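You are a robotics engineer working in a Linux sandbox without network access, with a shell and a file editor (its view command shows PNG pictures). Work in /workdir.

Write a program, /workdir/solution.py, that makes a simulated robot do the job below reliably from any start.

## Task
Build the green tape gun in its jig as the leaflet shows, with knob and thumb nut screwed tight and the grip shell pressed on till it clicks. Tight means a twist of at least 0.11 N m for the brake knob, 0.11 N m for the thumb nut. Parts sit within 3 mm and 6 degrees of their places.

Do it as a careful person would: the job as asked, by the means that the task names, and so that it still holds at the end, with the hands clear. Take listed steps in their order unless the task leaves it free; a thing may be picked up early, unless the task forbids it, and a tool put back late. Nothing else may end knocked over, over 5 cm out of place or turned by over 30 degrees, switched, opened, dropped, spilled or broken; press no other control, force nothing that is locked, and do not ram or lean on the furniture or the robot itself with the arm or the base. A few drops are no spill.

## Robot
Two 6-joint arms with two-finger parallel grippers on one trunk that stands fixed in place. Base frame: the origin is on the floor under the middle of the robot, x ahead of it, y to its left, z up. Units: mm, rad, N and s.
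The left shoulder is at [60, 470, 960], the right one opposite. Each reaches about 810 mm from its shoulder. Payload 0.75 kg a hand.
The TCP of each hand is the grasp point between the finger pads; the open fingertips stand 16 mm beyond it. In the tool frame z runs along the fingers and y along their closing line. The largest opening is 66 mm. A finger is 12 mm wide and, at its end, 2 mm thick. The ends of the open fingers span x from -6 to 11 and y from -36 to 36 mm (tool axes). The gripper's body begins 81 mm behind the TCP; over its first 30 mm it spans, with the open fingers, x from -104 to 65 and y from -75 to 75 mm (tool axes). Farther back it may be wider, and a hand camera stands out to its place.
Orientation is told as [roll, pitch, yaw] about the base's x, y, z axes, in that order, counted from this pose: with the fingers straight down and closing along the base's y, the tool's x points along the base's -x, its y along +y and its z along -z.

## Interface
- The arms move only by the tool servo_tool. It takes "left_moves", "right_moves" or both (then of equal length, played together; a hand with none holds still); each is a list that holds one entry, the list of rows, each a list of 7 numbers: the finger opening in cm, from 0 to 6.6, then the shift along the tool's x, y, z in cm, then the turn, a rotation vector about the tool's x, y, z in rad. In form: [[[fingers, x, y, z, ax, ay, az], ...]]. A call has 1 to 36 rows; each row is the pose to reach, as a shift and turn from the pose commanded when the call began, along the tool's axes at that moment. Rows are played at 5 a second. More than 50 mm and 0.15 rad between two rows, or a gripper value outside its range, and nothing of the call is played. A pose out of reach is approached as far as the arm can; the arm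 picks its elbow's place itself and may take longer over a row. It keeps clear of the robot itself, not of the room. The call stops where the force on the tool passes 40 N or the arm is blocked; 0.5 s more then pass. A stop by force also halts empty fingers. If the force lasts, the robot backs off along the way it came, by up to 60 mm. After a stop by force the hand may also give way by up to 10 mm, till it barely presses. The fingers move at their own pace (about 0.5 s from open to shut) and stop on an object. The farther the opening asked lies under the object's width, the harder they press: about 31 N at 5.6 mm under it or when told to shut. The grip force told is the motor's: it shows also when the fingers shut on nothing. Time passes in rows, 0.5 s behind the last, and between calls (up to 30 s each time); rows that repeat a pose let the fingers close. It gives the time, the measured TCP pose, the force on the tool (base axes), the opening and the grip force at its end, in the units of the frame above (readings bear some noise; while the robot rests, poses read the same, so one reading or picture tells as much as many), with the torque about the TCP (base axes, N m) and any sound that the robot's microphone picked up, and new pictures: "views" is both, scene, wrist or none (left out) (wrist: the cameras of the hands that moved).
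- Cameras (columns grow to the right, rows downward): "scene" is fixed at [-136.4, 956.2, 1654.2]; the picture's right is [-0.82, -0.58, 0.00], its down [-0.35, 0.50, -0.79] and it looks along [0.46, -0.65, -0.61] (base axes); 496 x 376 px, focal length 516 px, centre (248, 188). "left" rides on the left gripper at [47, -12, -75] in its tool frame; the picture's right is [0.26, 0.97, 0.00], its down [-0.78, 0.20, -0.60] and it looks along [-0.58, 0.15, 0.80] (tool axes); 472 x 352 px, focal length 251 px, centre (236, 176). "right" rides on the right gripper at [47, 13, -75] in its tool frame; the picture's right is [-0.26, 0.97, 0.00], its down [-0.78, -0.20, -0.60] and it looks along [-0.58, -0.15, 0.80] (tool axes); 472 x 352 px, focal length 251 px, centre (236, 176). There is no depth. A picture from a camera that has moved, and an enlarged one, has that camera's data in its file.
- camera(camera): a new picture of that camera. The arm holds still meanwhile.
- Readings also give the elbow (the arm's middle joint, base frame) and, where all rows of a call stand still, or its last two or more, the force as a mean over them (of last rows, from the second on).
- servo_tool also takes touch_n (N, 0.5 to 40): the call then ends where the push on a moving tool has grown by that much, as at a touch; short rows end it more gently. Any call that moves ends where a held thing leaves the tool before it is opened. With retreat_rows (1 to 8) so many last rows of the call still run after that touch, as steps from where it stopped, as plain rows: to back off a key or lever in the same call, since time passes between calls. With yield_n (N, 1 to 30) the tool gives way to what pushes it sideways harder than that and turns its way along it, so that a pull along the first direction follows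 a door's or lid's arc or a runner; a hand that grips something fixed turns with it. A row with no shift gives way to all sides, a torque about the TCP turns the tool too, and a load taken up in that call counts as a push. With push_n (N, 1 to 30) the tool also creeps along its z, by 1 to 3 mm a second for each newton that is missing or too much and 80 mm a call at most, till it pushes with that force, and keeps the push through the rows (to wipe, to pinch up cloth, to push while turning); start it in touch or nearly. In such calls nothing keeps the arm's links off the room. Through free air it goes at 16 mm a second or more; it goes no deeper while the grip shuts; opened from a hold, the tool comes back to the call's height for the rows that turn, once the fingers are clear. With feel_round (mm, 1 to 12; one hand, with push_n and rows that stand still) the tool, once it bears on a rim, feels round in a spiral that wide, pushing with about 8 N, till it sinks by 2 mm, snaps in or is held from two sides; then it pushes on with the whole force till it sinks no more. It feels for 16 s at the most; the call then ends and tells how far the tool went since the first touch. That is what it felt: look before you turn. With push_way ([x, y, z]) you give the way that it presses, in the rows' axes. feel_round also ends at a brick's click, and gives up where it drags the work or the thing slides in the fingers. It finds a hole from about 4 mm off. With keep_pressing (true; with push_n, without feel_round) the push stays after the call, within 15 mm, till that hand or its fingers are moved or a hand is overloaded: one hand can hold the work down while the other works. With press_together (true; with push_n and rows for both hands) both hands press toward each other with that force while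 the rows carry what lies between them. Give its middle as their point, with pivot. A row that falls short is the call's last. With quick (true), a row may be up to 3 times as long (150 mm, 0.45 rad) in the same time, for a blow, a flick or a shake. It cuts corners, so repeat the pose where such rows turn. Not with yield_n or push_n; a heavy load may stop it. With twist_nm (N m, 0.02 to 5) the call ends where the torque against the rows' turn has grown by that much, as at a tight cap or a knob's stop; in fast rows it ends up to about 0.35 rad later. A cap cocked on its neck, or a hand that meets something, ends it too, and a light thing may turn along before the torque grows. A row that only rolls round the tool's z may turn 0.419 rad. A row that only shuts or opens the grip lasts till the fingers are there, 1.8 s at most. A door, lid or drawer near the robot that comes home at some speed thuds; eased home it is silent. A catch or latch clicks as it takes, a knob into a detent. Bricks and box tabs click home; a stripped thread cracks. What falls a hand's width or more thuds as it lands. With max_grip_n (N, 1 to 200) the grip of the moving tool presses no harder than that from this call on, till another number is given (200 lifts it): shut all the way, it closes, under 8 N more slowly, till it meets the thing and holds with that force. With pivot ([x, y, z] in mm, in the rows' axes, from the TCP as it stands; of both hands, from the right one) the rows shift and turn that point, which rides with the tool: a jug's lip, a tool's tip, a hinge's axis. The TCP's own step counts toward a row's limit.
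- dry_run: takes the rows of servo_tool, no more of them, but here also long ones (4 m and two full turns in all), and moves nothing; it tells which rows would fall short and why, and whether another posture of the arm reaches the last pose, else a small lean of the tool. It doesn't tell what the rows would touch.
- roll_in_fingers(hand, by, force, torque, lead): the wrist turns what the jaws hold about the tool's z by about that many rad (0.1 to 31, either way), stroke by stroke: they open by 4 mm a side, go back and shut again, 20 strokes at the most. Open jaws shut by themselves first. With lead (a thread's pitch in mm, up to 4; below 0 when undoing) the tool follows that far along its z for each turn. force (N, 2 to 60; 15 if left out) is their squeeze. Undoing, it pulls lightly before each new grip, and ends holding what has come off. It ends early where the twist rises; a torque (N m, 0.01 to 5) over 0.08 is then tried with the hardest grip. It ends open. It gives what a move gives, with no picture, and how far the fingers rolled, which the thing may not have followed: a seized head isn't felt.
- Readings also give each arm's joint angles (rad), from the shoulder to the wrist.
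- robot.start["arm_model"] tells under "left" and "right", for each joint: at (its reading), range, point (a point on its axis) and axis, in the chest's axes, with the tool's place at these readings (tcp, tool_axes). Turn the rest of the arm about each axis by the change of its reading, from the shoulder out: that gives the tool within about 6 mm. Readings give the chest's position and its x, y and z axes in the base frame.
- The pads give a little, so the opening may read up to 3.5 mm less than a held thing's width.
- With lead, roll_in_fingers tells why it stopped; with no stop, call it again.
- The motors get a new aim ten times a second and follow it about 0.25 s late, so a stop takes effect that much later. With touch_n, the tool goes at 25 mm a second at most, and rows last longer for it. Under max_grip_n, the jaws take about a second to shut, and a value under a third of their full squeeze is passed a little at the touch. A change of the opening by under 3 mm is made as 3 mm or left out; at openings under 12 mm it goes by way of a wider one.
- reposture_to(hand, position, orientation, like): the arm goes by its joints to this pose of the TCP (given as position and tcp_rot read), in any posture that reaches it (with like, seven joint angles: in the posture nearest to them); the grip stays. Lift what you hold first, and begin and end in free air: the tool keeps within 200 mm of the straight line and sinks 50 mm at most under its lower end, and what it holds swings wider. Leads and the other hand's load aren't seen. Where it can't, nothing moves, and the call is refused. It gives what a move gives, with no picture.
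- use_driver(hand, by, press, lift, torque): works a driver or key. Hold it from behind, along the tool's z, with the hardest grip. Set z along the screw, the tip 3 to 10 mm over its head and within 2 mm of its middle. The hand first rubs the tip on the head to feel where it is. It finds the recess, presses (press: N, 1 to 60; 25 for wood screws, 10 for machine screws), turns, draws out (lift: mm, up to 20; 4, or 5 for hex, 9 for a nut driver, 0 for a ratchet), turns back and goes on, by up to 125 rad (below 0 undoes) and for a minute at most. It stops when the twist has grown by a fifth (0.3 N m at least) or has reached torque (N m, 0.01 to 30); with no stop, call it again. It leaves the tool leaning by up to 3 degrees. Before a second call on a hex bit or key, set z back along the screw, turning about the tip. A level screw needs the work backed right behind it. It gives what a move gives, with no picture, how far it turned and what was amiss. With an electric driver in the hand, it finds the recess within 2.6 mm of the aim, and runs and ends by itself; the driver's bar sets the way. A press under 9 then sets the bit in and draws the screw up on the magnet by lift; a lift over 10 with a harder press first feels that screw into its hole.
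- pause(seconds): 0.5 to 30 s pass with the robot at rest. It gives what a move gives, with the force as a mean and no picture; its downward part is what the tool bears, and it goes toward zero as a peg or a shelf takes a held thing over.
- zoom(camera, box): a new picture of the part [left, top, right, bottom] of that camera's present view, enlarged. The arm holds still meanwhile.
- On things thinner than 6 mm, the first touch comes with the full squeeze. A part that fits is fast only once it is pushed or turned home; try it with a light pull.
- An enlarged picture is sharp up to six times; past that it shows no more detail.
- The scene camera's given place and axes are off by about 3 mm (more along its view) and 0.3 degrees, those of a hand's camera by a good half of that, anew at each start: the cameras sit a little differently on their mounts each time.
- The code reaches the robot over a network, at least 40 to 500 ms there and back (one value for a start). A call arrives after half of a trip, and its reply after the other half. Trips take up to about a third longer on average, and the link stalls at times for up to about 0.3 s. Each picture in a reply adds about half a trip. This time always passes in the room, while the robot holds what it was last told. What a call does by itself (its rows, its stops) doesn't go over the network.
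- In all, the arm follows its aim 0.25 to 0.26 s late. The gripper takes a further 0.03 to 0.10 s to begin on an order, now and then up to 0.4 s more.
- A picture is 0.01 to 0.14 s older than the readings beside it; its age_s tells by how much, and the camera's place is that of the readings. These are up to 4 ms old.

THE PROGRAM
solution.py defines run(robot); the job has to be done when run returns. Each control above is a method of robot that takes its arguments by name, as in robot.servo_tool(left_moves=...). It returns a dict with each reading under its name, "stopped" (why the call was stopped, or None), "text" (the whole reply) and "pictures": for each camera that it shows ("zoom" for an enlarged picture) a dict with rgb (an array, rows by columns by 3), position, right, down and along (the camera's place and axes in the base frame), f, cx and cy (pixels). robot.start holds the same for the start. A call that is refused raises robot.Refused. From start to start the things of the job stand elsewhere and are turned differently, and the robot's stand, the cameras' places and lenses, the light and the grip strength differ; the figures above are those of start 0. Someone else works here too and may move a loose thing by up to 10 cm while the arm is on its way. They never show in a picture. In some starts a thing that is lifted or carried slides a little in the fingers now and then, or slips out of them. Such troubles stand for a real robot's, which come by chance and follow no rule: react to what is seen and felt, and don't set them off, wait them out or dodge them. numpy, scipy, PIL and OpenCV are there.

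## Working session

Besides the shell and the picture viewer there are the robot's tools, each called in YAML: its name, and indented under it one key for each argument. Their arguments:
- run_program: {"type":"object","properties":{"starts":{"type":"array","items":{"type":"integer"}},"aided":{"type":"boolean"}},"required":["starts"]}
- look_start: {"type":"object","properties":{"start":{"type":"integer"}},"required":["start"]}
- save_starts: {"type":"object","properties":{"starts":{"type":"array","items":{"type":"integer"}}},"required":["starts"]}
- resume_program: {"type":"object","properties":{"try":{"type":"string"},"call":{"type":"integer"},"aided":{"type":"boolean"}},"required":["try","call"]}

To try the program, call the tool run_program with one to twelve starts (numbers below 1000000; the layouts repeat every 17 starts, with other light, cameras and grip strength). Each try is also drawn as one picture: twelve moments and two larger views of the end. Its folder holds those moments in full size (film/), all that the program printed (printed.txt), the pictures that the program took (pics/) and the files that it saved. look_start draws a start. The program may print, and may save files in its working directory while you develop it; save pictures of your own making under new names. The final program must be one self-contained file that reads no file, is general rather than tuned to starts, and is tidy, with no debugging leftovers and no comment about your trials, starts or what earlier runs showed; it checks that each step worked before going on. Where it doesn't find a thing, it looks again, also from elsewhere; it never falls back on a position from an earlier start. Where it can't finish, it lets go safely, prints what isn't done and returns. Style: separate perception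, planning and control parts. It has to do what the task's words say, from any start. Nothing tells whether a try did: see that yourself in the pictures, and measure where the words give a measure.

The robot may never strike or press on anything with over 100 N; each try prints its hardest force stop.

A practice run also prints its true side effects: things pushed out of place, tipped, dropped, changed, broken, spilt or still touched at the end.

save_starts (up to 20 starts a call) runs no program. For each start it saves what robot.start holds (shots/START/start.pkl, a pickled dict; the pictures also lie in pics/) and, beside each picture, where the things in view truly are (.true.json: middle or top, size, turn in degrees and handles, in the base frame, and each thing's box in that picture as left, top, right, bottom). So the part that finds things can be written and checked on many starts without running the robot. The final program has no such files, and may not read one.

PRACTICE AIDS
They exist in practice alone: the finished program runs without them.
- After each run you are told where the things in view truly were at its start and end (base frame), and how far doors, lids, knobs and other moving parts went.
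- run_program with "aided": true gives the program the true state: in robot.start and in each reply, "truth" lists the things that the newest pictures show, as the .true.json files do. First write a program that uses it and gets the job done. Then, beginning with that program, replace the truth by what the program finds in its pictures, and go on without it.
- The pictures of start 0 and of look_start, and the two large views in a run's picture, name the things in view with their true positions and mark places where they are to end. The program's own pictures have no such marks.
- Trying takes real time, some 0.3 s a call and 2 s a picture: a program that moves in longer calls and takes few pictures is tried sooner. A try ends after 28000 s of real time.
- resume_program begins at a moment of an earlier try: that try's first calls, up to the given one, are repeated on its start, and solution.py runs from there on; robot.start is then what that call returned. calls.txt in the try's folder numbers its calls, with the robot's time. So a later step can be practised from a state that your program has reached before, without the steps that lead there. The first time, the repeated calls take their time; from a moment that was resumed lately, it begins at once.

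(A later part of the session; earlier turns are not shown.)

```bash
cd /workdir; cat src/00_header.py src/60_control.py src/45_scene.py
```

```text
"""Builds the green tape gun in its jig.

Lengths are in mm.  Everything is planned in the work frame, whose origin is
the middle of the board's top.  The file has five parts: geometry, shapes,
perception, planning and control, followed by the job itself.
"""

import contextlib
import functools
import itertools
import re
from collections import namedtuple

import cv2
import numpy as np
from scipy.ndimage import gaussian_filter1d
from scipy.spatial import cKDTree
from scipy.spatial.transform import Rotation

# ======================================================================
# Control: soft arms, moved so that their readings arrive where they should
# ======================================================================


FULL_GRIP = 200
ASTRAY = "it could not keep to its way"


def eased(steps):
    """Shares of a move for about so many full steps, starting and ending gently."""
    speeds = np.r_[0.4, np.ones(max(int(np.ceil(steps - 1.0)), 1)), 0.45, 0.15]
    return np.cumsum(speeds) / speeds.sum()


class Arm:
    """One arm and its gripper.  Poses are true ones, in the work frame."""

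    SAG = np.array([0, 32, 32, 0, 0, 0]) / 1000
    FRICTION = np.array([1.7, 15, 8.5, 3, 3.5, 4]) / 1000
    STIFFNESS = np.array([75, 280, 250, 70, 70, 70])

    def __init__(self, robot, side, calibration):
        self.robot, self.side, self.calibration = robot, side, calibration
        self.linkage = calibration.linkages[side]
        self.clicked = False
        self.note(robot.start)
        self.aim = self.goal = self.joints
        self.sense, self.trim = np.zeros((2, 6))
        self.unsure = True
        self.error = np.eye(4)
        self.opening = WIDEST
        self.part = self.held = self.span = None

    def note(self, reply):
        turn = Rotation.from_euler("xyz", reply[self.side + "_tcp_rot"]).as_matrix() @ TOOL_DOWN
        rough = np.array(reply[self.side + "_joint angles"])[Linkage.MOVING]
        joints = self.linkage.solve(rigid(turn, reply[self.side + "_position"]), rough)
        self.joints = joints if np.abs(joints - rough).max() < 0.03 else rough
        self.width = reply[self.side + "_grip_width"]
        self.force = np.array(reply[self.side + "_contact_force"])
        self.torque = np.array(reply[self.side + "_wrist_torque"])
        self.reply = reply
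        self.clicked |= bool(re.search(r"heard:.*(snap|click)", reply.get("text", "")))

    def pose_at(self, joints):
        return self.calibration.tool(self.side, joints) @ self.error

    @property
    def pose(self):
        return self.pose_at(self.joints)

    def seen_from(self, camera):
        """Take note of where the hand's camera was found to be."""
        self.error = inverse(self.calibration.tool(self.side, self.joints)) @ camera @ inverse(self.calibration.mounts[self.side].pose)

    def readings_for(self, poses, near=None):
        return self.calibration.joints(self.side, poses @ inverse(self.error), near)

    def jump(self, joints):
        """Go by the robot's own joint move, which also tells exactly what the arm aims at."""
        aim = joints - self.SAG * self.linkage.loads(joints)
        pose = self.linkage.forward(aim)
        self.unsure = False
        self.note(self.robot.reposture_to(
            hand=self.side, position=pose[:3, 3].tolist(), like=np.insert(aim, 2, 0).tolist(),
            orientation=Rotation.from_matrix(pose[:3, :3] @ TOOL_DOWN).as_euler("xyz").tolist()))
        self.aim, self.goal = aim, self.joints
        self.sense, self.trim = np.zeros((2, 6))

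    def subdivided(self, aims, quick):
        """The aims after the first, with more put in wherever a step is longer than a row may be."""
        rows = []
        for first, last in zip(aims, aims[1:]):
            mm, degrees = gap(*self.linkage.forward(np.array([first, last])))
            length = max(mm / 42, degrees / 7.5, np.abs(last - first).max() / 0.2) / (2.5 if quick else 1)
            rows.extend([last] if length < 1 else self.subdivided(np.linspace(first, last, 2 + int(length)), quick))
        return np.array(rows)

    def play(self, aims, **options):
        """Send the aims as rows; returns why the robot stopped early, if it did."""
        aims = self.subdivided([self.aim, *aims], "quick" in options)
        while len(aims):
            moves = inverse(self.linkage.forward(self.aim)) @ self.linkage.forward(aims[:36])
            turns = Rotation.from_matrix(moves[:, :3, :3]).as_rotvec()
            count = np.r_[np.linalg.norm(turns, axis=1) > 2.6, True].argmax()
            rows = np.c_[np.full(len(moves), self.opening), moves[:, :3, 3]] / 10
            self.note(self.robot.servo_tool(**{self.side + "_moves": [np.c_[rows, turns][:count].tolist()]}, **options))
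            self.aim, aims = aims[count - 1], aims[count:]
            astray = "out of reach" in self.reply["text"] or np.abs(self.joints - self.aim).max() > 0.6
            if self.reply["stopped"] or astray:
                self.aim = self.goal = self.joints
                self.unsure = True
                return self.reply["stopped"] or ASTRAY
        return None

    def follow(self, path, fade=False, fingers_first=False, **options):
        """Lead the readings along the path, allowing for gravity and friction."""
        if self.unsure:
            with contextlib.suppress(self.robot.Refused):
                self.jump(self.joints)
        aims = [self.aim] if fingers_first else []
        for joints, share in zip(path, np.linspace(1, 0, len(path) + 1)[1:]):
            self.sense = np.clip(self.sense + (joints - self.goal) / 0.003, -1, 1)
            self.goal = joints
            aims.append(joints - self.SAG * self.linkage.loads(joints) + self.FRICTION * self.sense
                        + self.trim * (share if fade else 1))
        self.trim = self.trim * (not fade)
        return self.play(aims, **options)

    def sweep(self, stops, speed=30.0):
        """Move by the joints through the stops, at most speed mm to a row."""
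        fine = np.concatenate([np.linspace(a, b, 12) for a, b in zip(stops, stops[1:])])
        poses = self.linkage.forward(fine)
        steps = [max(mm, 6 * degrees, 300 * np.abs(turn).max()) / speed + 1e-6
                 for (mm, degrees), turn in zip(map(gap, poses, poses[1:]), np.diff(fine, axis=0))]
        along = np.r_[0, np.cumsum(steps)]
        return self.follow(np.array([np.interp(eased(along[-1]) * along[-1], along, angles) for angles in fine.T]).T, True)

    def pass_through(self, poses, **options):
        """Move through the poses, as far as they are within reach."""
        path = [self.goal]
        for pose in poses:
            joints = self.readings_for(pose, path[-1])
            if self.linkage.room(joints) < -0.05:
                break
            path.append(joints)
        return self.follow(path[1:], **options) if len(path) > 1 else "out of reach"

    def glide(self, pose, speed=10.0, **options):
        """Move along the straight line to the pose."""
        first = self.pose_at(self.goal)
        mm, degrees = gap(first, pose)
        return self.pass_through([blend(first, pose, share) for share in eased(max(mm, 4 * degrees) / speed)], **options)

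    def shift(self, offset, speed=8.0):
        return self.glide(shifted(self.pose_at(self.goal), offset), speed)

    def miss(self, pose):
        return pose[:3, 3] - self.pose[:3, 3]

    def settle(self, pose, way, tolerance):
        """Come to the pose from the given way, and again with a corrected aim until it is met."""
        stopped = self.glide(pose)
        for _ in range(3):
            miss = self.miss(pose)
            if stopped or np.linalg.norm(miss - 0.7 * (miss @ way) * way) < tolerance:
                break
            joints = self.goal
            self.trim = self.trim + np.clip(0.5 * (joints - self.joints), -0.01, 0.01)
            out = np.nan_to_num(self.readings_for(shifted(pose, 14 * way), joints) - joints)
            back = np.where(out < 0, -1, 1) * np.clip(np.abs(out), [0.007, 0.016, 0.016, 0.014, 0.014, 0.014], 0.05)
            stopped = self.follow([joints + back * share for share in (0.6, 1, 1, 0.65, 0.3, 0.08, 0)])
        return stopped

    def close_in(self, pose, way, distance):
        """Go straight in to the pose from so far out; a hand that arrives beside it backs out and aims again."""
        aim = pose
        for attempt in range(3):
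            if attempt:
                self.glide(shifted(aim, distance * way))
            stopped = self.settle(shifted(aim, distance * way), way, 1.6) or self.glide(aim, 6)
            miss = self.miss(pose)
            if stopped or np.linalg.norm(miss) < 2.0:
                break
            aim = shifted(aim, 0.7 * np.clip(miss, -4, 4))
        return stopped

    def relax(self):
        """Aim at where the arm is, so that it neither presses nor creeps."""
        self.goal, self.sense = self.joints, np.zeros(6)
        self.follow([self.goal])

    def give(self, force):
        """How far the joints give under a force that pushes the fingertips up."""
        tips = self.linkage.forward(self.joints + np.r_[np.zeros((1, 6)), 1e-3 * np.eye(6)]) @ np.r_[FINGERTIP, 1]
        return force * (tips[1:, 2] - tips[0, 2]) / self.STIFFNESS

    def lean(self):
        """The level direction in which a part skids when the hand is merely lowered onto something."""
        moved = self.pose_at(self.joints + self.give(1.0)) - self.pose
        return unit((moved @ np.r_[FINGERTIP, 1])[:3] * [1, 1, 0])

    def bear(self, force):
        """Press straight down on what is under the hand with about so many newtons."""
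        return self.follow(np.linspace(self.goal, self.joints - self.give(force), 5)[[1, 2, 3, 4, 4]])

    def wiggle(self, place):
        """Twist a little both ways about the upright through the place."""
        turns = spin(2, np.radians(3) * np.sin(np.linspace(0, 2 * np.pi, 15)[1:]))
        self.pass_through(rigid(None, place) @ turns @ rigid(None, -place) @ self.pose_at(self.goal))

    def feel_for_hole(self):
        self.play([self.aim] * 6, push_n=6, push_way=(-self.pose[2, :3]).tolist(), feel_round=4)
        self.goal, self.unsure = self.joints, True

    def open_to(self, opening):
        self.opening = float(np.clip(opening, 0, WIDEST))
        for _ in range(3):
            self.play([self.aim], max_grip_n=FULL_GRIP)
            if self.width > self.opening - 4:
                break

    def squeeze(self, force):
        """Shut the fingers until they press with the force."""
        self.opening = 0.0
        for _ in range(4):
            self.play([self.aim], max_grip_n=force)
            if self.reply[self.side + "_finger_force"] > 0.7 * min(force, 22):
                break
class Scene:
    """What is known to be where on the table."""

    def __init__(self):
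        self.frame = Placed(np.eye(4), certainty([0.6, 0.6, 0.05], [0.03, 0.03, 0.5]), FRAME_MESH, "frame")
        self.fixed = [Placed(np.eye(4), None, BOARD_MESH, "board"), self.frame]
        self.bodies = {body.name: body for body in self.fixed}
        self.clutter = np.zeros((0, 3))

    def put(self, part, pose):
        self.bodies[part.name] = Placed(pose, None, part.mesh, part.name)

    def seat(self, part):
        """The part's place on the frame, which has a little play in its jig."""
        return self.frame.pose @ part.seat

    def others(self, name=None):
        return [body for body in self.bodies.values() if body.name != name]

    def clouds(self, without=None):
        """Points on everything that stands above the table and the board."""
        clouds = [apply(body.pose, body.mesh.cloud) for body in self.others(without) if body.name != "board"]
        return clouds + [BOARD_MESH.cloud[BOARD_MESH.cloud[:, 2] > 1], self.clutter]

    def note_surroundings(self, shots):
        """Find the leaflet, which the search for parts has to leave out."""
        leaflet = find_leaflet(shots)
        if leaflet is not None:
            self.bodies[leaflet.name] = leaflet

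    def note_clutter(self, shots):
        """Put walls round the unknown things that stand beside the board."""
        plan = find_clutter(shots, self.others())
        plan[np.ix_(np.abs(PLAN_X) < BOARD[0] / 2 + 25, np.abs(PLAN_Y) < BOARD[1] / 2 + 25)] = 0
        plan[PLAN_X < 0] = 0
        rows, columns = np.nonzero(plan - cv2.erode(plan, disc(3)))
        outline = np.c_[PLAN_X[rows], PLAN_Y[columns]]
        self.clutter = np.concatenate([level(outline, z) for z in np.arange(TABLE_TOP, 80, 6)])


class Eyes:
    """Takes pictures with the hands' cameras and works out where they were taken from."""

    def __init__(self, robot, calibration, scene):
        self.robot, self.calibration, self.scene = robot, calibration, scene
        self.woods = {side: np.array([5.0, 0.05, 0.25]) for side in SIDES}

    def trace(self, *what):
        pass

    def picture(self, side):
        return self.robot.camera(camera=side)["pictures"][side]

    def enlarged(self, side, shot, focus, radius):
        """A zoom on the ball round the focus, or None if it fills the picture anyway."""
        size = np.array([shot.width, shot.height])
        half = size / size[1] * max(shot.f * radius / np.linalg.norm(focus - shot.camera.pose[:3, 3]), size[1] / 10)
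        if half[1] > 0.38 * size[1]:
            return None
        centre = np.clip(shot.pixels(focus), half, size - half)
        box = np.round(np.r_[centre - half, centre + half]).astype(int).tolist()
        return self.robot.zoom(camera=side, box=box)["pictures"]["zoom"]

    def shot(self, side, picture, camera, width):
        shot = Shot(picture, camera)
        shot.cover([solid.moved(inverse(self.calibration.mounts[side].pose)) for solid in finger_solids(width)])
        shot.wood = self.woods[side]
        return shot

    def register(self, side, joints, shots):
        """Fit the shots' common camera to the board and the frame; True if they showed well."""
        camera, frame, fixed = shots[0].camera, self.scene.frame, self.scene.fixed
        before = frame.pose

        def placing(start, handicap):
            camera.pose, frame.pose = start, before
            return support_of(fit(shots[:1], fixed, self.scene.others(), 8)) - handicap, camera.pose, frame.pose

        doubt = np.degrees(np.sqrt(np.trace(np.linalg.inv(camera.prior)[3:, 3:])))
        if doubt > 2:
            swing_camera(shots[0], fixed, min(7, 2.5 * doubt))
        placings = [placing(camera.pose, 0)]
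        if placings[0][0] < 0.78:
            camera.pose, frame.pose = camera.expected, before
            placings += [placing(start, 0.015) for start in likely_cameras(shots[0], fixed, 3)]
        support, camera.pose, frame.pose = max(placings, key=lambda entry: entry[0])
        traces = fit(shots, fixed, self.scene.others(), 4)
        enough = 0.55 if support == placings[0][0] else 0.66
        if max(support, support_of(traces)) < enough or sum(len(trace.ids) for trace in traces) < 40:
            camera.pose, frame.pose = camera.expected, before
            return False
        self.calibration.learn(side, joints, camera)
        return True

    def orient(self, views):
        """Learn the cameras' mounts and the board's place from a first tour; no shots if it was not found."""
        for side in SIDES:
            own = [(picture, width) for hand, picture, _, width in views if hand == side]
            fit_mount(self.calibration.mounts[side], own)
            tints = [self.shot(side, picture, None, width).wood_tint() for picture, width in own]
            tints = [tint for tint in tints if tint is not None]
            if tints:
                self.woods[side] = np.median(tints, axis=0)
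        board = find_board([self.shot(side, picture, self.calibration.camera(side, joints), width)
                            for side, picture, joints, width in views])
        if board is None:
            return []
        self.calibration.anchor(self.calibration.board @ board)
        shots = self.placed_shots(views)
        return shots if len(self.calibration.sightings) >= len(views) / 2 else []

    def placed_shots(self, views):
        """Shots of a tour's views, each fitted to the work where that shows in it."""
        shots = [self.shot(side, picture, None, width) for side, picture, _, width in views]
        unplaced = list(zip(shots, views))[::-1]
        for _ in range(2):
            for entry in list(unplaced):
                shot, (side, _, joints, _) = entry
                shot.camera = self.calibration.camera(side, joints)
                if self.register(side, joints, [shot]):
                    unplaced.remove(entry)
        for shot in shots:
            shot.camera.prior = None
        return shots

    def has_in_view(self, arm, point):
        x, y, z = apply(inverse(arm.pose @ self.calibration.mounts[arm.side].pose), point)
        return bool(z < 330 and abs(x) < 0.7 * z and abs(y) < 0.62 * z)

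    def look(self, arm, focus=None, radius=None, blockers=()):
        """Shots from where the arm is, enlarged round the focus too; tells the arm where it truly is."""
        side = arm.side
        camera = self.calibration.camera(side, arm.joints)
        shots = [self.shot(side, self.picture(side), camera, arm.width)]
        zoom = None if focus is None else self.enlarged(side, shots[0], focus, radius)
        if zoom is not None:
            shots.append(self.shot(side, zoom, camera, arm.width))
            shots[1].enlarged = True
        for shot in shots:
            shot.blockers = list(blockers)
        placed = self.register(side, arm.joints, shots)
        if not placed and len(edges_in_view(shots[0], self.scene.fixed, 120)[0]) > 120:
            self.calibration.loosen(7, 1.5)
            camera.prior = self.calibration.camera(side, arm.joints).prior
            placed = self.register(side, arm.joints, shots)
        self.trace(side, placed, camera)
        doubt = camera.spread if placed else np.linalg.inv(camera.prior)
        camera.play, camera.prior = np.linalg.inv(doubt + np.linalg.inv(certainty(0.25, 0.02))), None
        arm.seen_from(camera.pose)
        for shot in shots:
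            shot.blockers = [body for body in blockers if body.name not in PARTS]
        return shots
```

```bash
cd /workdir; sed -n 290,306p src/50_planning.py; cat src/37_measure.py src/40_calibration.py src/25_models.py
```

```text
            corners = FINGERTIP + grid([-5, 5], [0], [0]) + np.multiply.outer(widths / 2 + 5, [[[0, 1, 0]], [[0, -1, 0]]])
            corners = poses[:, None, :3, 3] + corners.reshape(-1, 4, 3) @ poses[:, :3, :3].transpose(0, 2, 1)
            risks += (askew(part, poses[:, :3, 1] @ pose[:3, :3]) / 8) ** 2
            costs = np.where(headroom(corners).min(1) > 1.2, risks + self.effort(side, poses, 40), np.inf)
            some = np.argsort(costs)[:min(160, np.isfinite(costs).sum())]
            grasps = [Grasp(inverse(pose) @ poses[i], widths[i], 0) for i in some]
            options += self.best_options(side, grasps, poses[some, None], costs[some, None], around, (16, 10), beside)
        return [option for option in options if np.isfinite(option.cost)]

    def promise(self, part, pose, beside):
        """How hard a part would be to take if it lay at the pose: least so when near, and pointing at a shoulder."""
        cloud = apply(pose, part.mesh.cloud)
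        picks = self.makeshifts(part, pose, Obstacles([beside.tree.data, cloud]), beside)
        shoulders = apply(self.calibration.base, [linkage.shoulder for linkage in self.calibration.linkages.values()])
        distances = min(np.linalg.norm(cloud - shoulders[:, None], axis=-1), key=np.mean)
        return min([pick.cost for pick in picks] + [50]) + distances.mean() / 20 - np.ptp(distances) / 4

# ======================================================================
# Perception: measuring a part from close by
# ======================================================================

Match = namedtuple("Match", "pose support score eye")


def is_sure(match):
    return match.support > 0.5 and match.score > 0


def is_possible(part, pose):
    """Whether the part would be neither under the floor nor inside the frame's handle, which looks like the shell."""
    x, y, z = apply(inverse(HANDLE) @ pose, part.mesh.centre)
    return headroom(apply(pose, part.mesh.corners)).min() > -9 and not (abs(x) < 56 and abs(y) < 16 and z < 0)


def refit(part, pose, shots, others, spread, reach=14):
    """The part's pose near the given one; the cameras give within their play so that their views can agree."""
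    body = Placed(pose, spread, part.mesh, part.name)
    cameras = [shot.camera for shot in shots if not shot.enlarged]
    for camera in cameras:
        camera.expected, camera.prior = camera.pose, camera.play if len(cameras) > 1 else None
    fit([shot for shot in shots if not shot.enlarged], [body], others, reach, 200)
    traces = fit(shots, [body], others, 5, 300)
    score, eye = appraise(part, body, shots, others)[0], cameras[0].pose
    for camera in cameras:
        camera.pose, camera.prior = camera.expected, None
    if not is_possible(part, body.pose):
        return Match(body.pose, 0.0, -np.inf, eye)
    supports = [support_of([trace for trace in traces if trace.shot.camera is camera]) for camera in cameras]
    return Match(body.pose, min(filter(None, supports), default=0.0), score / part.mesh.radius / len(shots), eye)


def best_match(matches):
    return max(matches, key=lambda match: match.score)


def either_way(part, match, shots, others):
    """The match, unless the part end over end fits clearly better."""
    rivals = [refit(part, body.pose, shots, others, certainty(2.5, 3), 8) for body in look_alikes(part, Placed(match.pose))]
    return best_match([match] + [rival for rival in rivals if rival.score > max(1.08 * match.score, match.score) + 0.1])


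def measure_lying(part, pose, shots, others):
    """A part that should lie at the pose, though it may be the other way up or a little off."""
    match = refit(part, pose, shots, others, certainty(2.5, 3))
    if match.support < 0.72:
        body = search_fully(part, shots, apply(pose, part.mesh.centre), others, 18)[2]
        body = min([body] + look_alikes(part, body), key=lambda body: gap(nearest_equivalent(part, body.pose, pose), pose)[1])
        match = best_match([match, refit(part, body.pose, shots, others, certainty(2.5, 3), 6)])
    match = either_way(part, match, shots, others)
    pose = levelled(part, match.pose, 8)
    flat = match if pose is None else refit(part, pose, shots, others, certainty(2.5, [0.4, 0.4, 3]), 6)
    return flat if flat.support > match.support - 0.04 else match


def measure_held(part, hand, held, shots, others):
    """A held part, which may have slid along the fingers or swung between them."""
    matches = [refit(part, hand @ held, shots, others, certainty(2.5, 6))]
    if matches[0].support < 0.72:
        pinch = rigid(None, FINGERTIP - 5 * UP)
        slides = grid(np.arange(-16, 17, 2), [0], np.arange(-12, 21, 2)) @ hand[:3, :3].T
        poses = [hand @ pinch @ rigid(rot_y(swing)) @ inverse(pinch) @ start
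                 for start in (held, squared(part, held)) for swing in range(-90, 91, 6)]
        ranked = rank_turns(part, shots, [(pose[:3, :3], apply(pose, part.mesh.centre) + slides) for pose in poses], 2.0)
        matches += [refit(part, rigid(turn, centre - turn @ part.mesh.centre), shots, others, certainty(2.5, 6), 8)
                    for _, turn, centre in ranked[:3]]
    match = best_match(matches)
    return match if match.support > 0.6 else either_way(part, match, shots, others)


def squared(part, held):
    """The held part turned about the pinch until its nearest faces lie flat on the pads."""
    closing = held[1, :3]
    faces = [UP, unit(closing * [1, 1, 0])] if part.round else np.eye(3)
    face = max(faces, key=lambda face: abs(face @ closing))
    pinch = rigid(None, FINGERTIP - 5 * UP)
    turn = rotation_between(held[:3, :3] @ face * np.sign(face @ closing), [0, 1, 0])
    return pinch @ rigid(turn) @ inverse(pinch) @ held


def measure_offered(part, pose, shots, others):
    """A part in the other hand, whose place is known to some millimetres only."""
    shifts = grid(*[np.arange(-9, 9.1, 1.5)] * 3)
    centre = apply(pose, part.mesh.centre)
    shift = rank_turns(part, shots, [(pose[:3, :3], centre + shifts)], 2.0)[0][2] - centre
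    match = best_match(refit(part, shifted(pose, offset), shots, others, certainty(3, 3), 10) for offset in (np.zeros(3), shift))
    return match if match.support > 0.6 else either_way(part, match, shots, others)


def measure_seated(part, seat, shots, others):
    """A part that should be on its post, at whatever height."""
    heights = np.outer(np.arange(-2, ENTRY[part.name] - part.seat[2, 3] + 2), UP)
    centre = apply(seat, part.mesh.centre)
    rise = rank_turns(part, shots, [(seat[:3, :3], centre + heights)], 1.6)[0][2] - centre
    return best_match(refit(part, shifted(seat, offset), shots, others, certainty([0.7, 0.7, 3], 2), 6)
                      for offset in (np.zeros(3), rise))
SIDES = ("left", "right")


def opposite(side):
    return SIDES[1 - SIDES.index(side)]


class Calibration:
    """Where the hands truly are, learnt from what their cameras see of the work.

    The unknowns are the base's place and, for each arm, the joints' zeros,
    their bending under load and the place of the TCP.
    """

    ARM_SPREAD = np.r_[np.radians([1, 1, 1, 2, 2, 2]), np.radians([0, 1.5, 2, 6, 6, 0]), 1.5, 1.5, 1.5]
    SPREAD = np.r_[30, 30, 10, np.radians([0.3, 0.3, 3]), ARM_SPREAD, ARM_SPREAD]
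    SCATTER = np.linalg.inv(certainty(1.0, 0.25))

    def __init__(self, start):
        self.linkages = {side: Linkage(side, start) for side in SIDES}
        self.mounts = {side: Placed(CAMERA_MOUNTS[side], certainty(1.5, 0.25)) for side in SIDES}
        self.anchor(rigid(None, [530.0, 0.0, BOARD_TOP]))

    def anchor(self, board):
        """Start afresh from a rough pose of the board in the base frame."""
        self.board = board
        self.values = np.zeros(len(self.SPREAD))
        self.covariance = np.eye(len(self.SPREAD))
        self.loosen(0, 0)

    def loosen(self, mm, degrees):
        """Keep what has been learnt, but allow for the board having slid and turned by about so much."""
        loose = [0, 1, 5]
        self.covariance[loose, loose] += (np.array([mm, mm, np.radians(degrees)]) / self.SPREAD[loose]) ** 2
        self.belief, self.sightings = (self.values, np.linalg.inv(self.covariance)), []

    def _unpack(self, side, values):
        values = (self.values if values is None else values) * self.SPREAD
        own = values[6:].reshape(2, -1)[SIDES.index(side)]
        return inverse(nudged(self.board, values[:6])), own[:6], own[6:12], rigid(None, own[12:])

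    @property
    def base(self):
        return self._unpack(SIDES[0], None)[0]

    def tool(self, side, joints, values=None):
        base, zeros, bending, tip = self._unpack(side, values)
        linkage = self.linkages[side]
        return base @ linkage.forward(joints + zeros + bending * linkage.loads(joints)) @ tip

    def joints(self, side, poses, near=None):
        """The readings at which the hand truly has these poses."""
        base, zeros, bending, tip = self._unpack(side, None)
        linkage = self.linkages[side]
        joints = linkage.solve(inverse(base) @ poses @ inverse(tip), near) - zeros
        return joints - bending * linkage.loads(joints)

    def _slopes(self, side, joints):
        """Camera poses at the readings, and their twists by each unknown."""
        poses = np.array([self.tool(side, joints, self.values + step) @ self.mounts[side].pose
                          for step in np.r_[np.zeros((1, len(self.values))), 1e-3 * np.eye(len(self.values))]])
        turn = poses[1:, ..., :3, :3] @ np.swapaxes(poses[0, ..., :3, :3], -1, -2)
        twists = np.concatenate([poses[1:, ..., :3, 3] - poses[0, ..., :3, 3], turn[..., [2, 0, 1], [1, 2, 0]]], -1)
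        return poses[0], np.moveaxis(twists, 0, -1) / 1e-3

    def camera(self, side, joints):
        pose, slopes = self._slopes(side, joints)
        return Placed(pose, np.linalg.inv(slopes @ self.covariance @ slopes.T + 2 * self.SCATTER))

    def learn(self, side, joints, camera):
        """Take in a camera whose pose was fitted to the work."""
        seen = np.linalg.inv(camera.spread) - camera.prior + certainty(100, 30)
        pose = nudged(camera.pose, np.linalg.solve(seen, camera.prior @ difference(camera.pose, camera.expected)))
        self.sightings.append((side, joints, pose, np.linalg.inv(np.linalg.inv(seen) + self.SCATTER)))
        for _ in range(3 if len(self.sightings) < 12 else 1):
            self._solve()

    def _solve(self):
        normal = self.belief[1].copy()
        pull = normal @ (self.belief[0] - self.values)
        for side in SIDES:
            own = [s[1:] for s in self.sightings if s[0] == side]
            if not own:
                continue
            poses, slopes = self._slopes(side, np.array([s[0] for s in own]))
            for (_, seen, weight), pose, slope in zip(own, poses, slopes):
                miss = difference(seen, pose)
                expected = np.linalg.inv(np.linalg.inv(weight) + slope @ self.covariance @ slope.T)
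                weight = weight / (1 + miss @ expected @ miss / 25)
                normal += slope.T @ weight @ slope
                pull = pull + slope.T @ weight @ miss
        self.covariance = np.linalg.inv(normal)
        self.values = self.values + self.covariance @ pull


BOARD = (260.0, 700.0, 14.0)
BOARD_TOP = 754.0
PLATE = 3.0
POST_TOP = 55.0
POST_HEADING = 118.0
AXLE = np.array([45.6, 75.5])
MIDDLE_POST = np.array([-32.7, 25.3])
SQUARE_POST = MIDDLE_POST + 35.0 * rot_z(POST_HEADING)[:2, 0]
GUIDE_POST = MIDDLE_POST - 35.0 * rot_z(POST_HEADING)[:2, 0]
HANDLE = rigid(rot_z(-90), [41.9, -72.9, 27.0])


def handle_outline():
    along = np.r_[-55.8, np.linspace(-49, 49, 22), 55.8]
    front = np.c_[along, -15.5 - 1.23 * np.cos(2 * np.pi * (along - 2.0) / 27.7)]
    t = np.linspace(-1, 1, 9)
    back = np.c_[-55.8 * t, 17.0 - 1.1 * t - 2.0 * t ** 2]
    radii = np.zeros(len(front) + len(back))
    radii[[0, len(front) - 1, len(front), -1]] = 2.7
    return rounded(np.r_[front, back], radii, 2)


def post(centre, radius, shoulder, tip, top):
    return lathe([(radius, PLATE), (radius, shoulder), (tip, shoulder + 0.01),
                  (tip, top - 1.5), (tip - 1, top)], "steel", centre, 16)


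def frame_solids():
    plate = [(78.4, 67.5), (66.4, 101.6), (31.3, 107.5), (-60.7, 67.6),
             (-52.5, 17.2), (-22.6, -20.7), (61.5, -20.7)]
    peg = [(3, 0), (3, 5), (2, 6)]
    return [prism(rounded(plate, 7.6), 0, PLATE, "plate"),
            post(AXLE, 4, 66.2, 3, 78), post(MIDDLE_POST, 4, POST_TOP, 3, 74.4),
            post(GUIDE_POST, 3, POST_TOP, 2, 61.5),
            prism(rectangle(6.4, 6.4, SQUARE_POST, POST_HEADING), PLATE, POST_TOP, "steel"),
            lathe([(2, POST_TOP), (2, 60), (1, 61.5)], "steel", SQUARE_POST, 16),
            prism(rectangle(31.7, 9, (41.6, -11.6)), PLATE, 27.3, "plate"),
            decal(rectangle(36, 9, (11.6, 11.3), POST_HEADING), PLATE, "paper"),
            prism(handle_outline(), -13.8, 0, "green").moved(HANDLE),
            lathe(peg, "green", (34, 0), 12).moved(HANDLE),
            lathe(peg, "green", (-34, 0), 12).moved(HANDLE)]


def board_solids():
    blocks = [(29.6, 7.7, (74.5, 22.5), 78.9, 5.4), (29.6, 7.7, (-16.5, 91.7), 23.5, 5.4),
              (29.6, 7.7, (-61.2, 41.8), 98.9, 5.4), (29.6, 7.7, (-41.2, -4.5), 128.2, 5.4),
              (30, 15.3, (37.7, -103), 0, 11.7), (8, 15.3, (18.7, -103), 0, 20.5),
              (8, 15.3, (63, -103), 0, 20.5), (6, 6, (-45, -300), 0, 13),
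              (40, 7.5, (25.6, -237), 0, 7.3), (40, 7.5, (25.6, -273), 0, 7.3)]
    pegs = [(2.8, (-60, -225)), (3.8, (-60, -160)), (3.6, (-75, 175))]
    return ([prism(rectangle(*BOARD[:2]), -BOARD[2], 0, "wood"), decal(rectangle(12, 100, (-119, 288)), 0, "paper")]
            + [prism(rectangle(*block[:4]), 0, block[4], "blue") for block in blocks]
            + [lathe([(radius, 0), (radius, 13)], "blue", centre, 12) for radius, centre in pegs])


def bores(outline, height):
    return [decal(outline, height, "hole"), decal(outline, 0, "hole", -1)]


def part_solids():
    """Each part as it sits in the gun, with its origin under the middle of its bore."""
    hub = [(44, 0), (44, 2), (35, 2.01), (35, 48.5), (32, 48.51), (32, 2.5), (11, 2.51), (11, 61)]
    roll = [(38.1, 0), (41.2, 0), (51, 0), (51, 48), (41.2, 48), (38.1, 48), (38.1, 0)]
    return {
        "washer": [lathe([(17, 0), (17, 4)], "felt", sides=32)] + bores(circle(4.7), 4),
        "hub": [lathe(hub, "black", sides=48), decal(circle(4.4), 61, "hole")],
        "roll": [lathe(roll, ["open", "card", "red", "red", "red", "card", "card", "open"], sides=48)],
        "knob": [lathe([(14.6, 0), (14.6, 11.8), (14.2, 11.81), (14.2, 14), (12, 16)], "green", sides=32),
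                 decal(circle(3.5), 0, "hole", -1)],
        "guide": [lathe([(7, 0), (7, 51.5)], "white")] + bores(circle(3.4), 51.5),
        "rubber": [lathe([(14.3, 0), (15, 0.8), (15, 50.7), (14.3, 51.5)], "rubber", sides=32)]
        + bores(circle(4.4), 51.5),
        "wiper": [prism(rectangle(13.8, 13.8), 0, 51.5, "yellow"),
                  prism(rectangle(37.1, 1.4, (25.45, 0)), 2, 49.5, "yellow")] + bores(rectangle(7.5, 7.5), 51.5),
        "cheek": [prism(rounded(rectangle(98, 28), 7), 0, 7, "green")] + bores(circle(3.3, sides=16), 7)
        + bores(circle(2.3, (35, 0), 16), 7) + bores(circle(2.3, (-35, 0), 16), 7),
        "nut": [lathe([(6.9, 0), (6.9, 2.8), (12, 2.81), (12, 12)], "brass")] + bores(circle(3.4), 12),
        "shell": [prism(handle_outline(), 0, 14.2, "green"), decal(rectangle(69.5, 15.7, (7.7, 0)), 14.2, "rubber")]
        + [decal(circle(3.4, (x, 0), 16), 0, "hole", -1) for x in (34, -34)],
    }


FINGER_SECTIONS = [(-81, -20, 20, 8.5, 28), (-62, -22, 22, 7, 28), (-53, -28.5, 29.5, 6, 28),
                   (-46, -28, 27, 5.5, 27.5), (-35, -20.1, 18.4, 5.2, 24.8), (16, -1.4, 8.7, 0, 1)]
HAND_BOXES = [((-21, -75, -105), (22, 75, -81)), ((-36, -36, -142), (36, 36, -95)),
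              ((-104, -40, -148), (-36, 40, -105)), ((-28, -28, -235), (28, 28, -140)),
              ((22, -34, -100), (65, 34, -68))]
CAMERA_MOUNTS = {"left": rigid(rotation(np.radians([-31.14, -23.97, 72.45])), [47.2, -12.4, -74.6]),
                 "right": rigid(rotation(np.radians([-25.64, -33.36, 100.78])), [47.1, 12.6, -75.4])}


def finger_solids(opening):
    """Both fingers in the tool frame; only the tapering tips have trustworthy edges."""
    solids = []
    for side in (1, -1):
        rings = [level(np.array([[high, outer], [low, outer], [low, inner], [high, inner]])[::side]
                       * [1, side] + [0, side * opening / 2], z)
                 for z, low, high, inner, outer in FINGER_SECTIONS]
        solids += [Solid(rings[-2:], ["open", "finger", "finger"]), Solid(rings[:-1], "finger", False)]
    return solids


def hand_solids(opening):
    boxes = [prism(rectangle(*np.subtract(high, low)[:2], np.add(high, low)[:2] / 2), low[2], high[2], "finger", False)
             for low, high in HAND_BOXES]
    return finger_solids(opening) + boxes


FRAME_MESH = Mesh(frame_solids())
BOARD_MESH = Mesh(board_solids(), 2.0)


class Part:
    """A part's shape and looks, where it goes, and the turns that leave it the same."""

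    def __init__(self, name, colour, seat, is_round=True, twins=()):
        self.name, self.colour, self.seat, self.round = name, colour, seat, is_round
        self.mesh = Mesh(part_solids()[name], 1.0)
        self.height = np.ptp(self.mesh.corners[:, 2])
        middle = rigid(None, UP * self.mesh.centre[2])
        self.twins = [np.eye(4)] + [middle @ rigid(turn) @ inverse(middle) for turn in twins]
        points, normals, colours = self.mesh.surface(self.mesh.radius / 6)
        own = colours == COLOUR_NAMES.index(colour)
        self.patches, self.patch_normals = points[own], normals[own]
        self.patch_area = (self.mesh.radius / 6) ** 2


def seat_at(centre, z, heading=0.0):
    return rigid(rot_z(heading), [*centre, z])


FLIP = (rot_x(180),)
PARTS = {part.name: part for part in (
    Part("washer", "felt", seat_at(AXLE, PLATE), twins=FLIP),
    Part("hub", "black", seat_at(AXLE, PLATE + 4)),
    Part("roll", "red", seat_at(AXLE, PLATE + 6), twins=FLIP),
    Part("knob", "green", seat_at(AXLE, PLATE + 65)),
    Part("guide", "white", seat_at(GUIDE_POST, PLATE), twins=FLIP),
    Part("rubber", "rubber", seat_at(MIDDLE_POST, PLATE), twins=FLIP),
    Part("wiper", "yellow", seat_at(SQUARE_POST, PLATE, POST_HEADING), False, FLIP),
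    Part("cheek", "green", seat_at(MIDDLE_POST, POST_TOP, POST_HEADING), False, (rot_z(180), rot_x(180), rot_y(180))),
    Part("nut", "brass", seat_at(MIDDLE_POST, POST_TOP + 7)),
    Part("shell", "green", shifted(HANDLE, UP * 1.5), False))}
```

```bash
cd /workdir; cat dev/drive.py; cat odd.py; cat tr.sh; cat dev/p4.py; cat dev/p2.py
```

```text
import sys,os,time,pickle,builtins
sys.path.insert(0,'/workdir/dev')
from data import *
from harness import Logged
import sol
np.set_printoptions(precision=1,suppress=True,linewidth=220)
OUT=open('trace.txt','a')
def log(*a): print(*a,file=OUT,flush=True)
def both(*a): print(*a,flush=True); log('!!',*a)
sol.print=both
class Dev(Job):
    count=0
    def truth(s,part):
        t=s.robot.truth.get(NAMES[part.name]); b=s.robot.truth.get('tape gun board')
        return None if t is None or b is None else (np.round(rot_z(-90-b['yaw'])@(np.array(t['centre'])-[*b['centre'][:2],754])).astype(int).tolist(),t['tilt'],int(t['yaw']))
    def trace(s,what,part,*a):
        head=f"[{len(s.robot.log)} {s.robot.last['clock']:.0f}s] {what} {part.name if part else ''}"
        if a and isinstance(a[0],list) and isinstance(a[0][0],Shot):
            shots,pose,support=a[:3]; Dev.count+=1; b=Placed(pose,None,part.mesh,part.name)
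            for i,sh in enumerate(shots): overlay(sh,[b]+s.scene.fixed,s.scene.others(part.name)+sh.blockers,g=.7).save(f'v{Dev.count:03d}{"abcd"[i]}_{what}_{part.name}.jpg',quality=88)
            arm=[x for x in s.arms.values() if x.part is part]
            pickle.dump(dict(name=part.name,what=what,pose=pose,truth=s.truth(part),hand=arm[0].pose if arm else None,shots=[dict(rgb=np.round(np.exp(sh.log)-18).astype('uint8'),f=sh.f,cx=sh.middle[0]+.5,cy=sh.middle[1]+.5,free=np.packbits(sh.free),wood=sh.wood,camera=sh.camera.pose,enlarged=sh.enlarged,blockers=[(b.pose,int(round(s.arms['left'].width)),int(round(s.arms['right'].width))) for b in sh.blockers]) for sh in shots],camera=shots[0].camera.pose,expected=shots[0].camera.expected,others={b.name:b.pose for b in s.scene.others(part.name)}),open(f'v{Dev.count:03d}.pkl','wb'))
            log(head,f'v{Dev.count} sup {support:.2f} sc {a[3]:.1f}',apply(pose,part.mesh.centre),f'tilt {angle_between(pose[:3,2],UP):.0f}',s.truth(part) or '',f'n{len(shots)}',
                  *( ['in',apply(arm[0].held,part.mesh.centre),'w',arm[0].width] if arm else []),*a[4:])
        else:
            log(head,*[(x*[1,1,1,57.3,57.3,57.3] if isinstance(x,np.ndarray) and x.shape==(6,) else round(float(x),1) if isinstance(x,float) else x[:70] if isinstance(x,str) else x) for x in a if x is not None])
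    def checkpoint(s,name):
        r=s.robot; objs=[s,s.eyes,*s.arms.values()]
        for o in objs: o.robot=None
        for a in s.arms.values(): a.reply={k:v for k,v in a.reply.items() if k!='pictures'}
        pickle.dump((s,r.truth,len(r.log),Dev.count),open(f'cp_{name}.pkl','wb'))
        for o in objs: o.robot=r
        log('== checkpoint',name,'call',len(r.log),f'cpu {time.process_time():.0f}',*[(t['centre'][:2],t['yaw']) for t in [r.truth.get('tape gun board')] if t])
    def fit(s,part):
        s.checkpoint(part.name)
        if s.only and part.name not in s.only: return True
        return super().fit(part)
    def step(s,part):
        s.steps=getattr(s,'steps',0)+1
        if s.steps>s.limit: raise KeyboardInterrupt
        return super().step(part)
def eye_trace(s,side,placed,camera):
    d=gap(camera.pose,camera.expected)
    if not placed or d[0]>4.5 or d[1]>1.3: log(f'[{len(s.robot.log)} {s.robot.last["clock"]:.0f}s]','unregistered' if not placed else 'far',side,np.array(d),camera.pose[:3,3])
Eyes.trace=eye_trace
def resume(robot,path):
    s,truth,n,Dev.count=pickle.load(open(path,'rb')); r=Logged(robot); r.truth={**truth,**r.truth}; r.log=[None]*n
    if 'clock' not in r.last: r.last=s.arms['left'].reply
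    for o in [s,s.eyes,*s.arms.values()]: o.robot=r
    for a in s.arms.values():
        a.clicked=False
        if a.part: a.part=PARTS[a.part.name]
    return s
def go(robot,run=None,first='washer',only=None,limit=12):
    """the job, from a checkpoint if given"""
    job=resume(robot,f'/workdir/runs/{run}/cp_{first}.pkl') if run else Dev(Logged(robot))
    job.only,job.limit=only,limit; left=list(PARTS)[list(PARTS).index(first):]
    try:
        if not run: job.get_bearings()
        while left:
            job.steps=0
            if not job.fit(PARTS[left[0]]): break
            left.pop(0)
        job.stand_back()
    except KeyboardInterrupt: pass
    both('LEFT',left,f'calls {len(job.robot.log)} cpu {time.process_time():.0f}')
    return job
#!/usr/bin/env python3
"""anomalies in the traces of a run: odd.py 022 [level]"""
import sys,glob,re,numpy as np
lvl=float(sys.argv[2]) if len(sys.argv)>2 else 1
num=lambda s:[float(x) for x in re.findall(r'-?\d+\.?\d*',s)]
for f in sorted(glob.glob(f'/workdir/runs/{sys.argv[1]}*/trace.txt')):
    print('#####',f.split('/')[-2]); times=[]; t=0
    for l in open(f):
        l=re.sub(r'\s+',' ',l.strip()).replace('[ ','[').replace('tilt','t'); show=False
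        m=re.match(r'\[(\d+) (\d+)s\] (.*)',l)
        if l.startswith('=='): times.append(f"{l.split()[2][:3]}{t}/{l.split()[4]}"); continue
        if not m: show='heard: snap' not in l; l=l[:120]
        else:
            t=int(m[2]); b=m[3]
            v=re.match(r'\w+ \w+ v\d+ sup (\S+) sc (\S+) \[(.*?)\] t (\d+) (\(\[(.*?)\], (-?\d+))?',b)
            if v:
                show=float(v[1])<0.66-0.06*lvl
                if v[6]: show|=np.linalg.norm(np.subtract(num(v[3]),num(v[6])))>1.6+1.2*lvl
            elif b.startswith('at grasp'): show=np.linalg.norm(num(b.split('[')[1]))>2+lvl
            elif b.startswith('shut'): w=num(b); show=abs(w[0]-w[1])>2
            elif b.startswith('move'): show=not b.endswith('seat')
            elif b.startswith('lower'): show=num(b)[0]>=9
            elif b.startswith('unregistered'): show=True
        if show: print(l[:135])
    print(' '.join(times),t)
#!/bin/bash
# tr.sh run [from-pattern] [lines] [exclude]
f=$(ls -d /workdir/runs/$1* | head -1)/trace.txt
sed -n "/${2:-.}/,\$p" $f | grep -v "${4:-stroke\|turned\|found}" | cut -c1-${W:-170} | head -${3:-60}
from p2 import *
import sys
lays=[int(a) for a in sys.argv[1].split(',')] if len(sys.argv)>1 and sys.argv[1]!='all' else sorted({int(r.split('start')[1])%17 for r in W})
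names=sys.argv[2].split(',') if len(sys.argv)>2 else list(PARTS)
for lay in lays:
    out=[]
    for n in names:
        t=time.process_time(); Pl,pose,o,so,board=world(lay,n); part=PARTS[n]; steps=[]
        for _ in range(3):
            pick=Pl.route(part,pose,o,so,lambda p:0)
            if pick is None:
                sh=Pl.shove(part,pose,o,so); steps.append(f'SHOVE{sh and sh[1].round()}')
                if sh is None: break
                pose=pushed(part,pose,apply(sh[0].pose,FINGERTIP)+RUN_UP*unit(sh[1]),sh[1]); o=Obstacles([so.tree.data,apply(pose,part.mesh.cloud)]); continue
            steps.append(pick.side[0].upper()+('*' if pick.grasp.cost>=1 and not any(pick.grasp is g for g in GRASPS[n]) else '')+('' if any(pick.grasp is g for g in GRASPS[n]+SPARE_GRASPS[n]) else '~')+(f'<{pick.cost:.0f}>' if pick.cost>8 else '')); side,g=pick.side,pick.grasp
            for _ in range(3):
                mv=Pl.next_move(side,part,g,so)
                if mv is None:
                    ld=Pl.lay_down(side,part,g,so); mv=('set down',ld) if np.isfinite(ld.cost) else None; steps.append(f'aside{angle_between((ld.pose@inverse(g.pose))[:3,2],UP):.0f}' if mv else 'STUCK'); break
                steps.append({'seat':'s','hand over':'h','set down':'d'}[mv[0]]+(f'<{mv[1].cost:.0f}>' if mv[1].cost>10 else ''))
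                if mv[0]!='hand over': break
                side,g=mv[1].taking.side,mv[1].taking.grasp
            if mv is None or mv[0]!='set down':
                if mv and mv[0]=='seat': steps.append(f'{Pl.calibration.joints(side,mv[1].pose)[2]-.2:.1f}')
                break
            pose=mv[1].pose@inverse(g.pose); o=Obstacles([so.tree.data,apply(pose,part.mesh.cloud)])
        out.append(f"{n[:3]}:{''.join(steps)}({time.process_time()-t:.0f})")
    print(lay,' '.join(out),flush=True)
from data import *
Lb=pickle.load(open('labels.pkl','rb')); W=pickle.load(open('worlds.pkl','rb'))
def world(lay,n):
    run=[r for r in W if int(r.split('start')[1])%17==lay][0]; lp,lc,cl,board,st=W[run]
    C=Calibration(st); C.anchor(rigid(None,board)); Pl=Planner(C)
    leaf=apply(lp,Mesh([Solid(lc[:6].reshape(2,3,3),'paper',False)]).cloud); names=list(PARTS)
    bodies={m:PARTS[m].seat if names.index(m)<names.index(n) else Lb[run][m] for m in PARTS}
    cl_=[BOARD_MESH.cloud[BOARD_MESH.cloud[:,2]>1],FRAME_MESH.cloud,leaf]+[apply(bodies[m],PARTS[m].mesh.cloud) for m in PARTS if m!=n]
    return Pl,bodies[n],Obstacles(cl_+[apply(bodies[n],PARTS[n].mesh.cloud)]),Obstacles(cl_),board
if __name__=='__main__':
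  for lay,n in((0,'guide'),(0,'wiper'),(10,'wiper'),(1,'shell'),(5,'shell'),(7,'shell'),(14,'shell'),(4,'shell'),(10,'shell'),(4,'knob')):
    Pl,pose,o,so,board=world(lay,n); part=PARTS[n]; G=GRASPS[n]
    P=(equivalents(part,pose)@np.array([g.pose for g in G])[:,None]).reshape(-1,4,4); ok=np.isfinite(Pl.strain('right',P))&(P[:,2,2]<-.3)
    c=apply(pose,part.mesh.centre); print(lay,n,'centre',c,'dist',np.linalg.norm((c+board)[:2]-[60,-470]).round(),'radial',np.degrees(np.arctan2(c[1]+board[1]+470,c[0]+board[0]-60)).round(),'x',pose[:3,0],'z',pose[:3,2],'IK ok',ok.sum(), 'lift ok',np.isfinite(Pl.strain('right',shifted(P[ok],UP*45))).sum())
    w=np.repeat([g.width for g in G],len(P)//len(G))[ok]
    if ok.any(): print('    best clearance',np.sort([o.clearance(p[None],hand_cloud(int(min(66,x+10))))[0] for p,x in zip(P[ok],w)])[::-1][:5], 'seat',[round(min(s.cost for s in Pl.seatings(h,part,G,so)),1) for h in SIDES])
```

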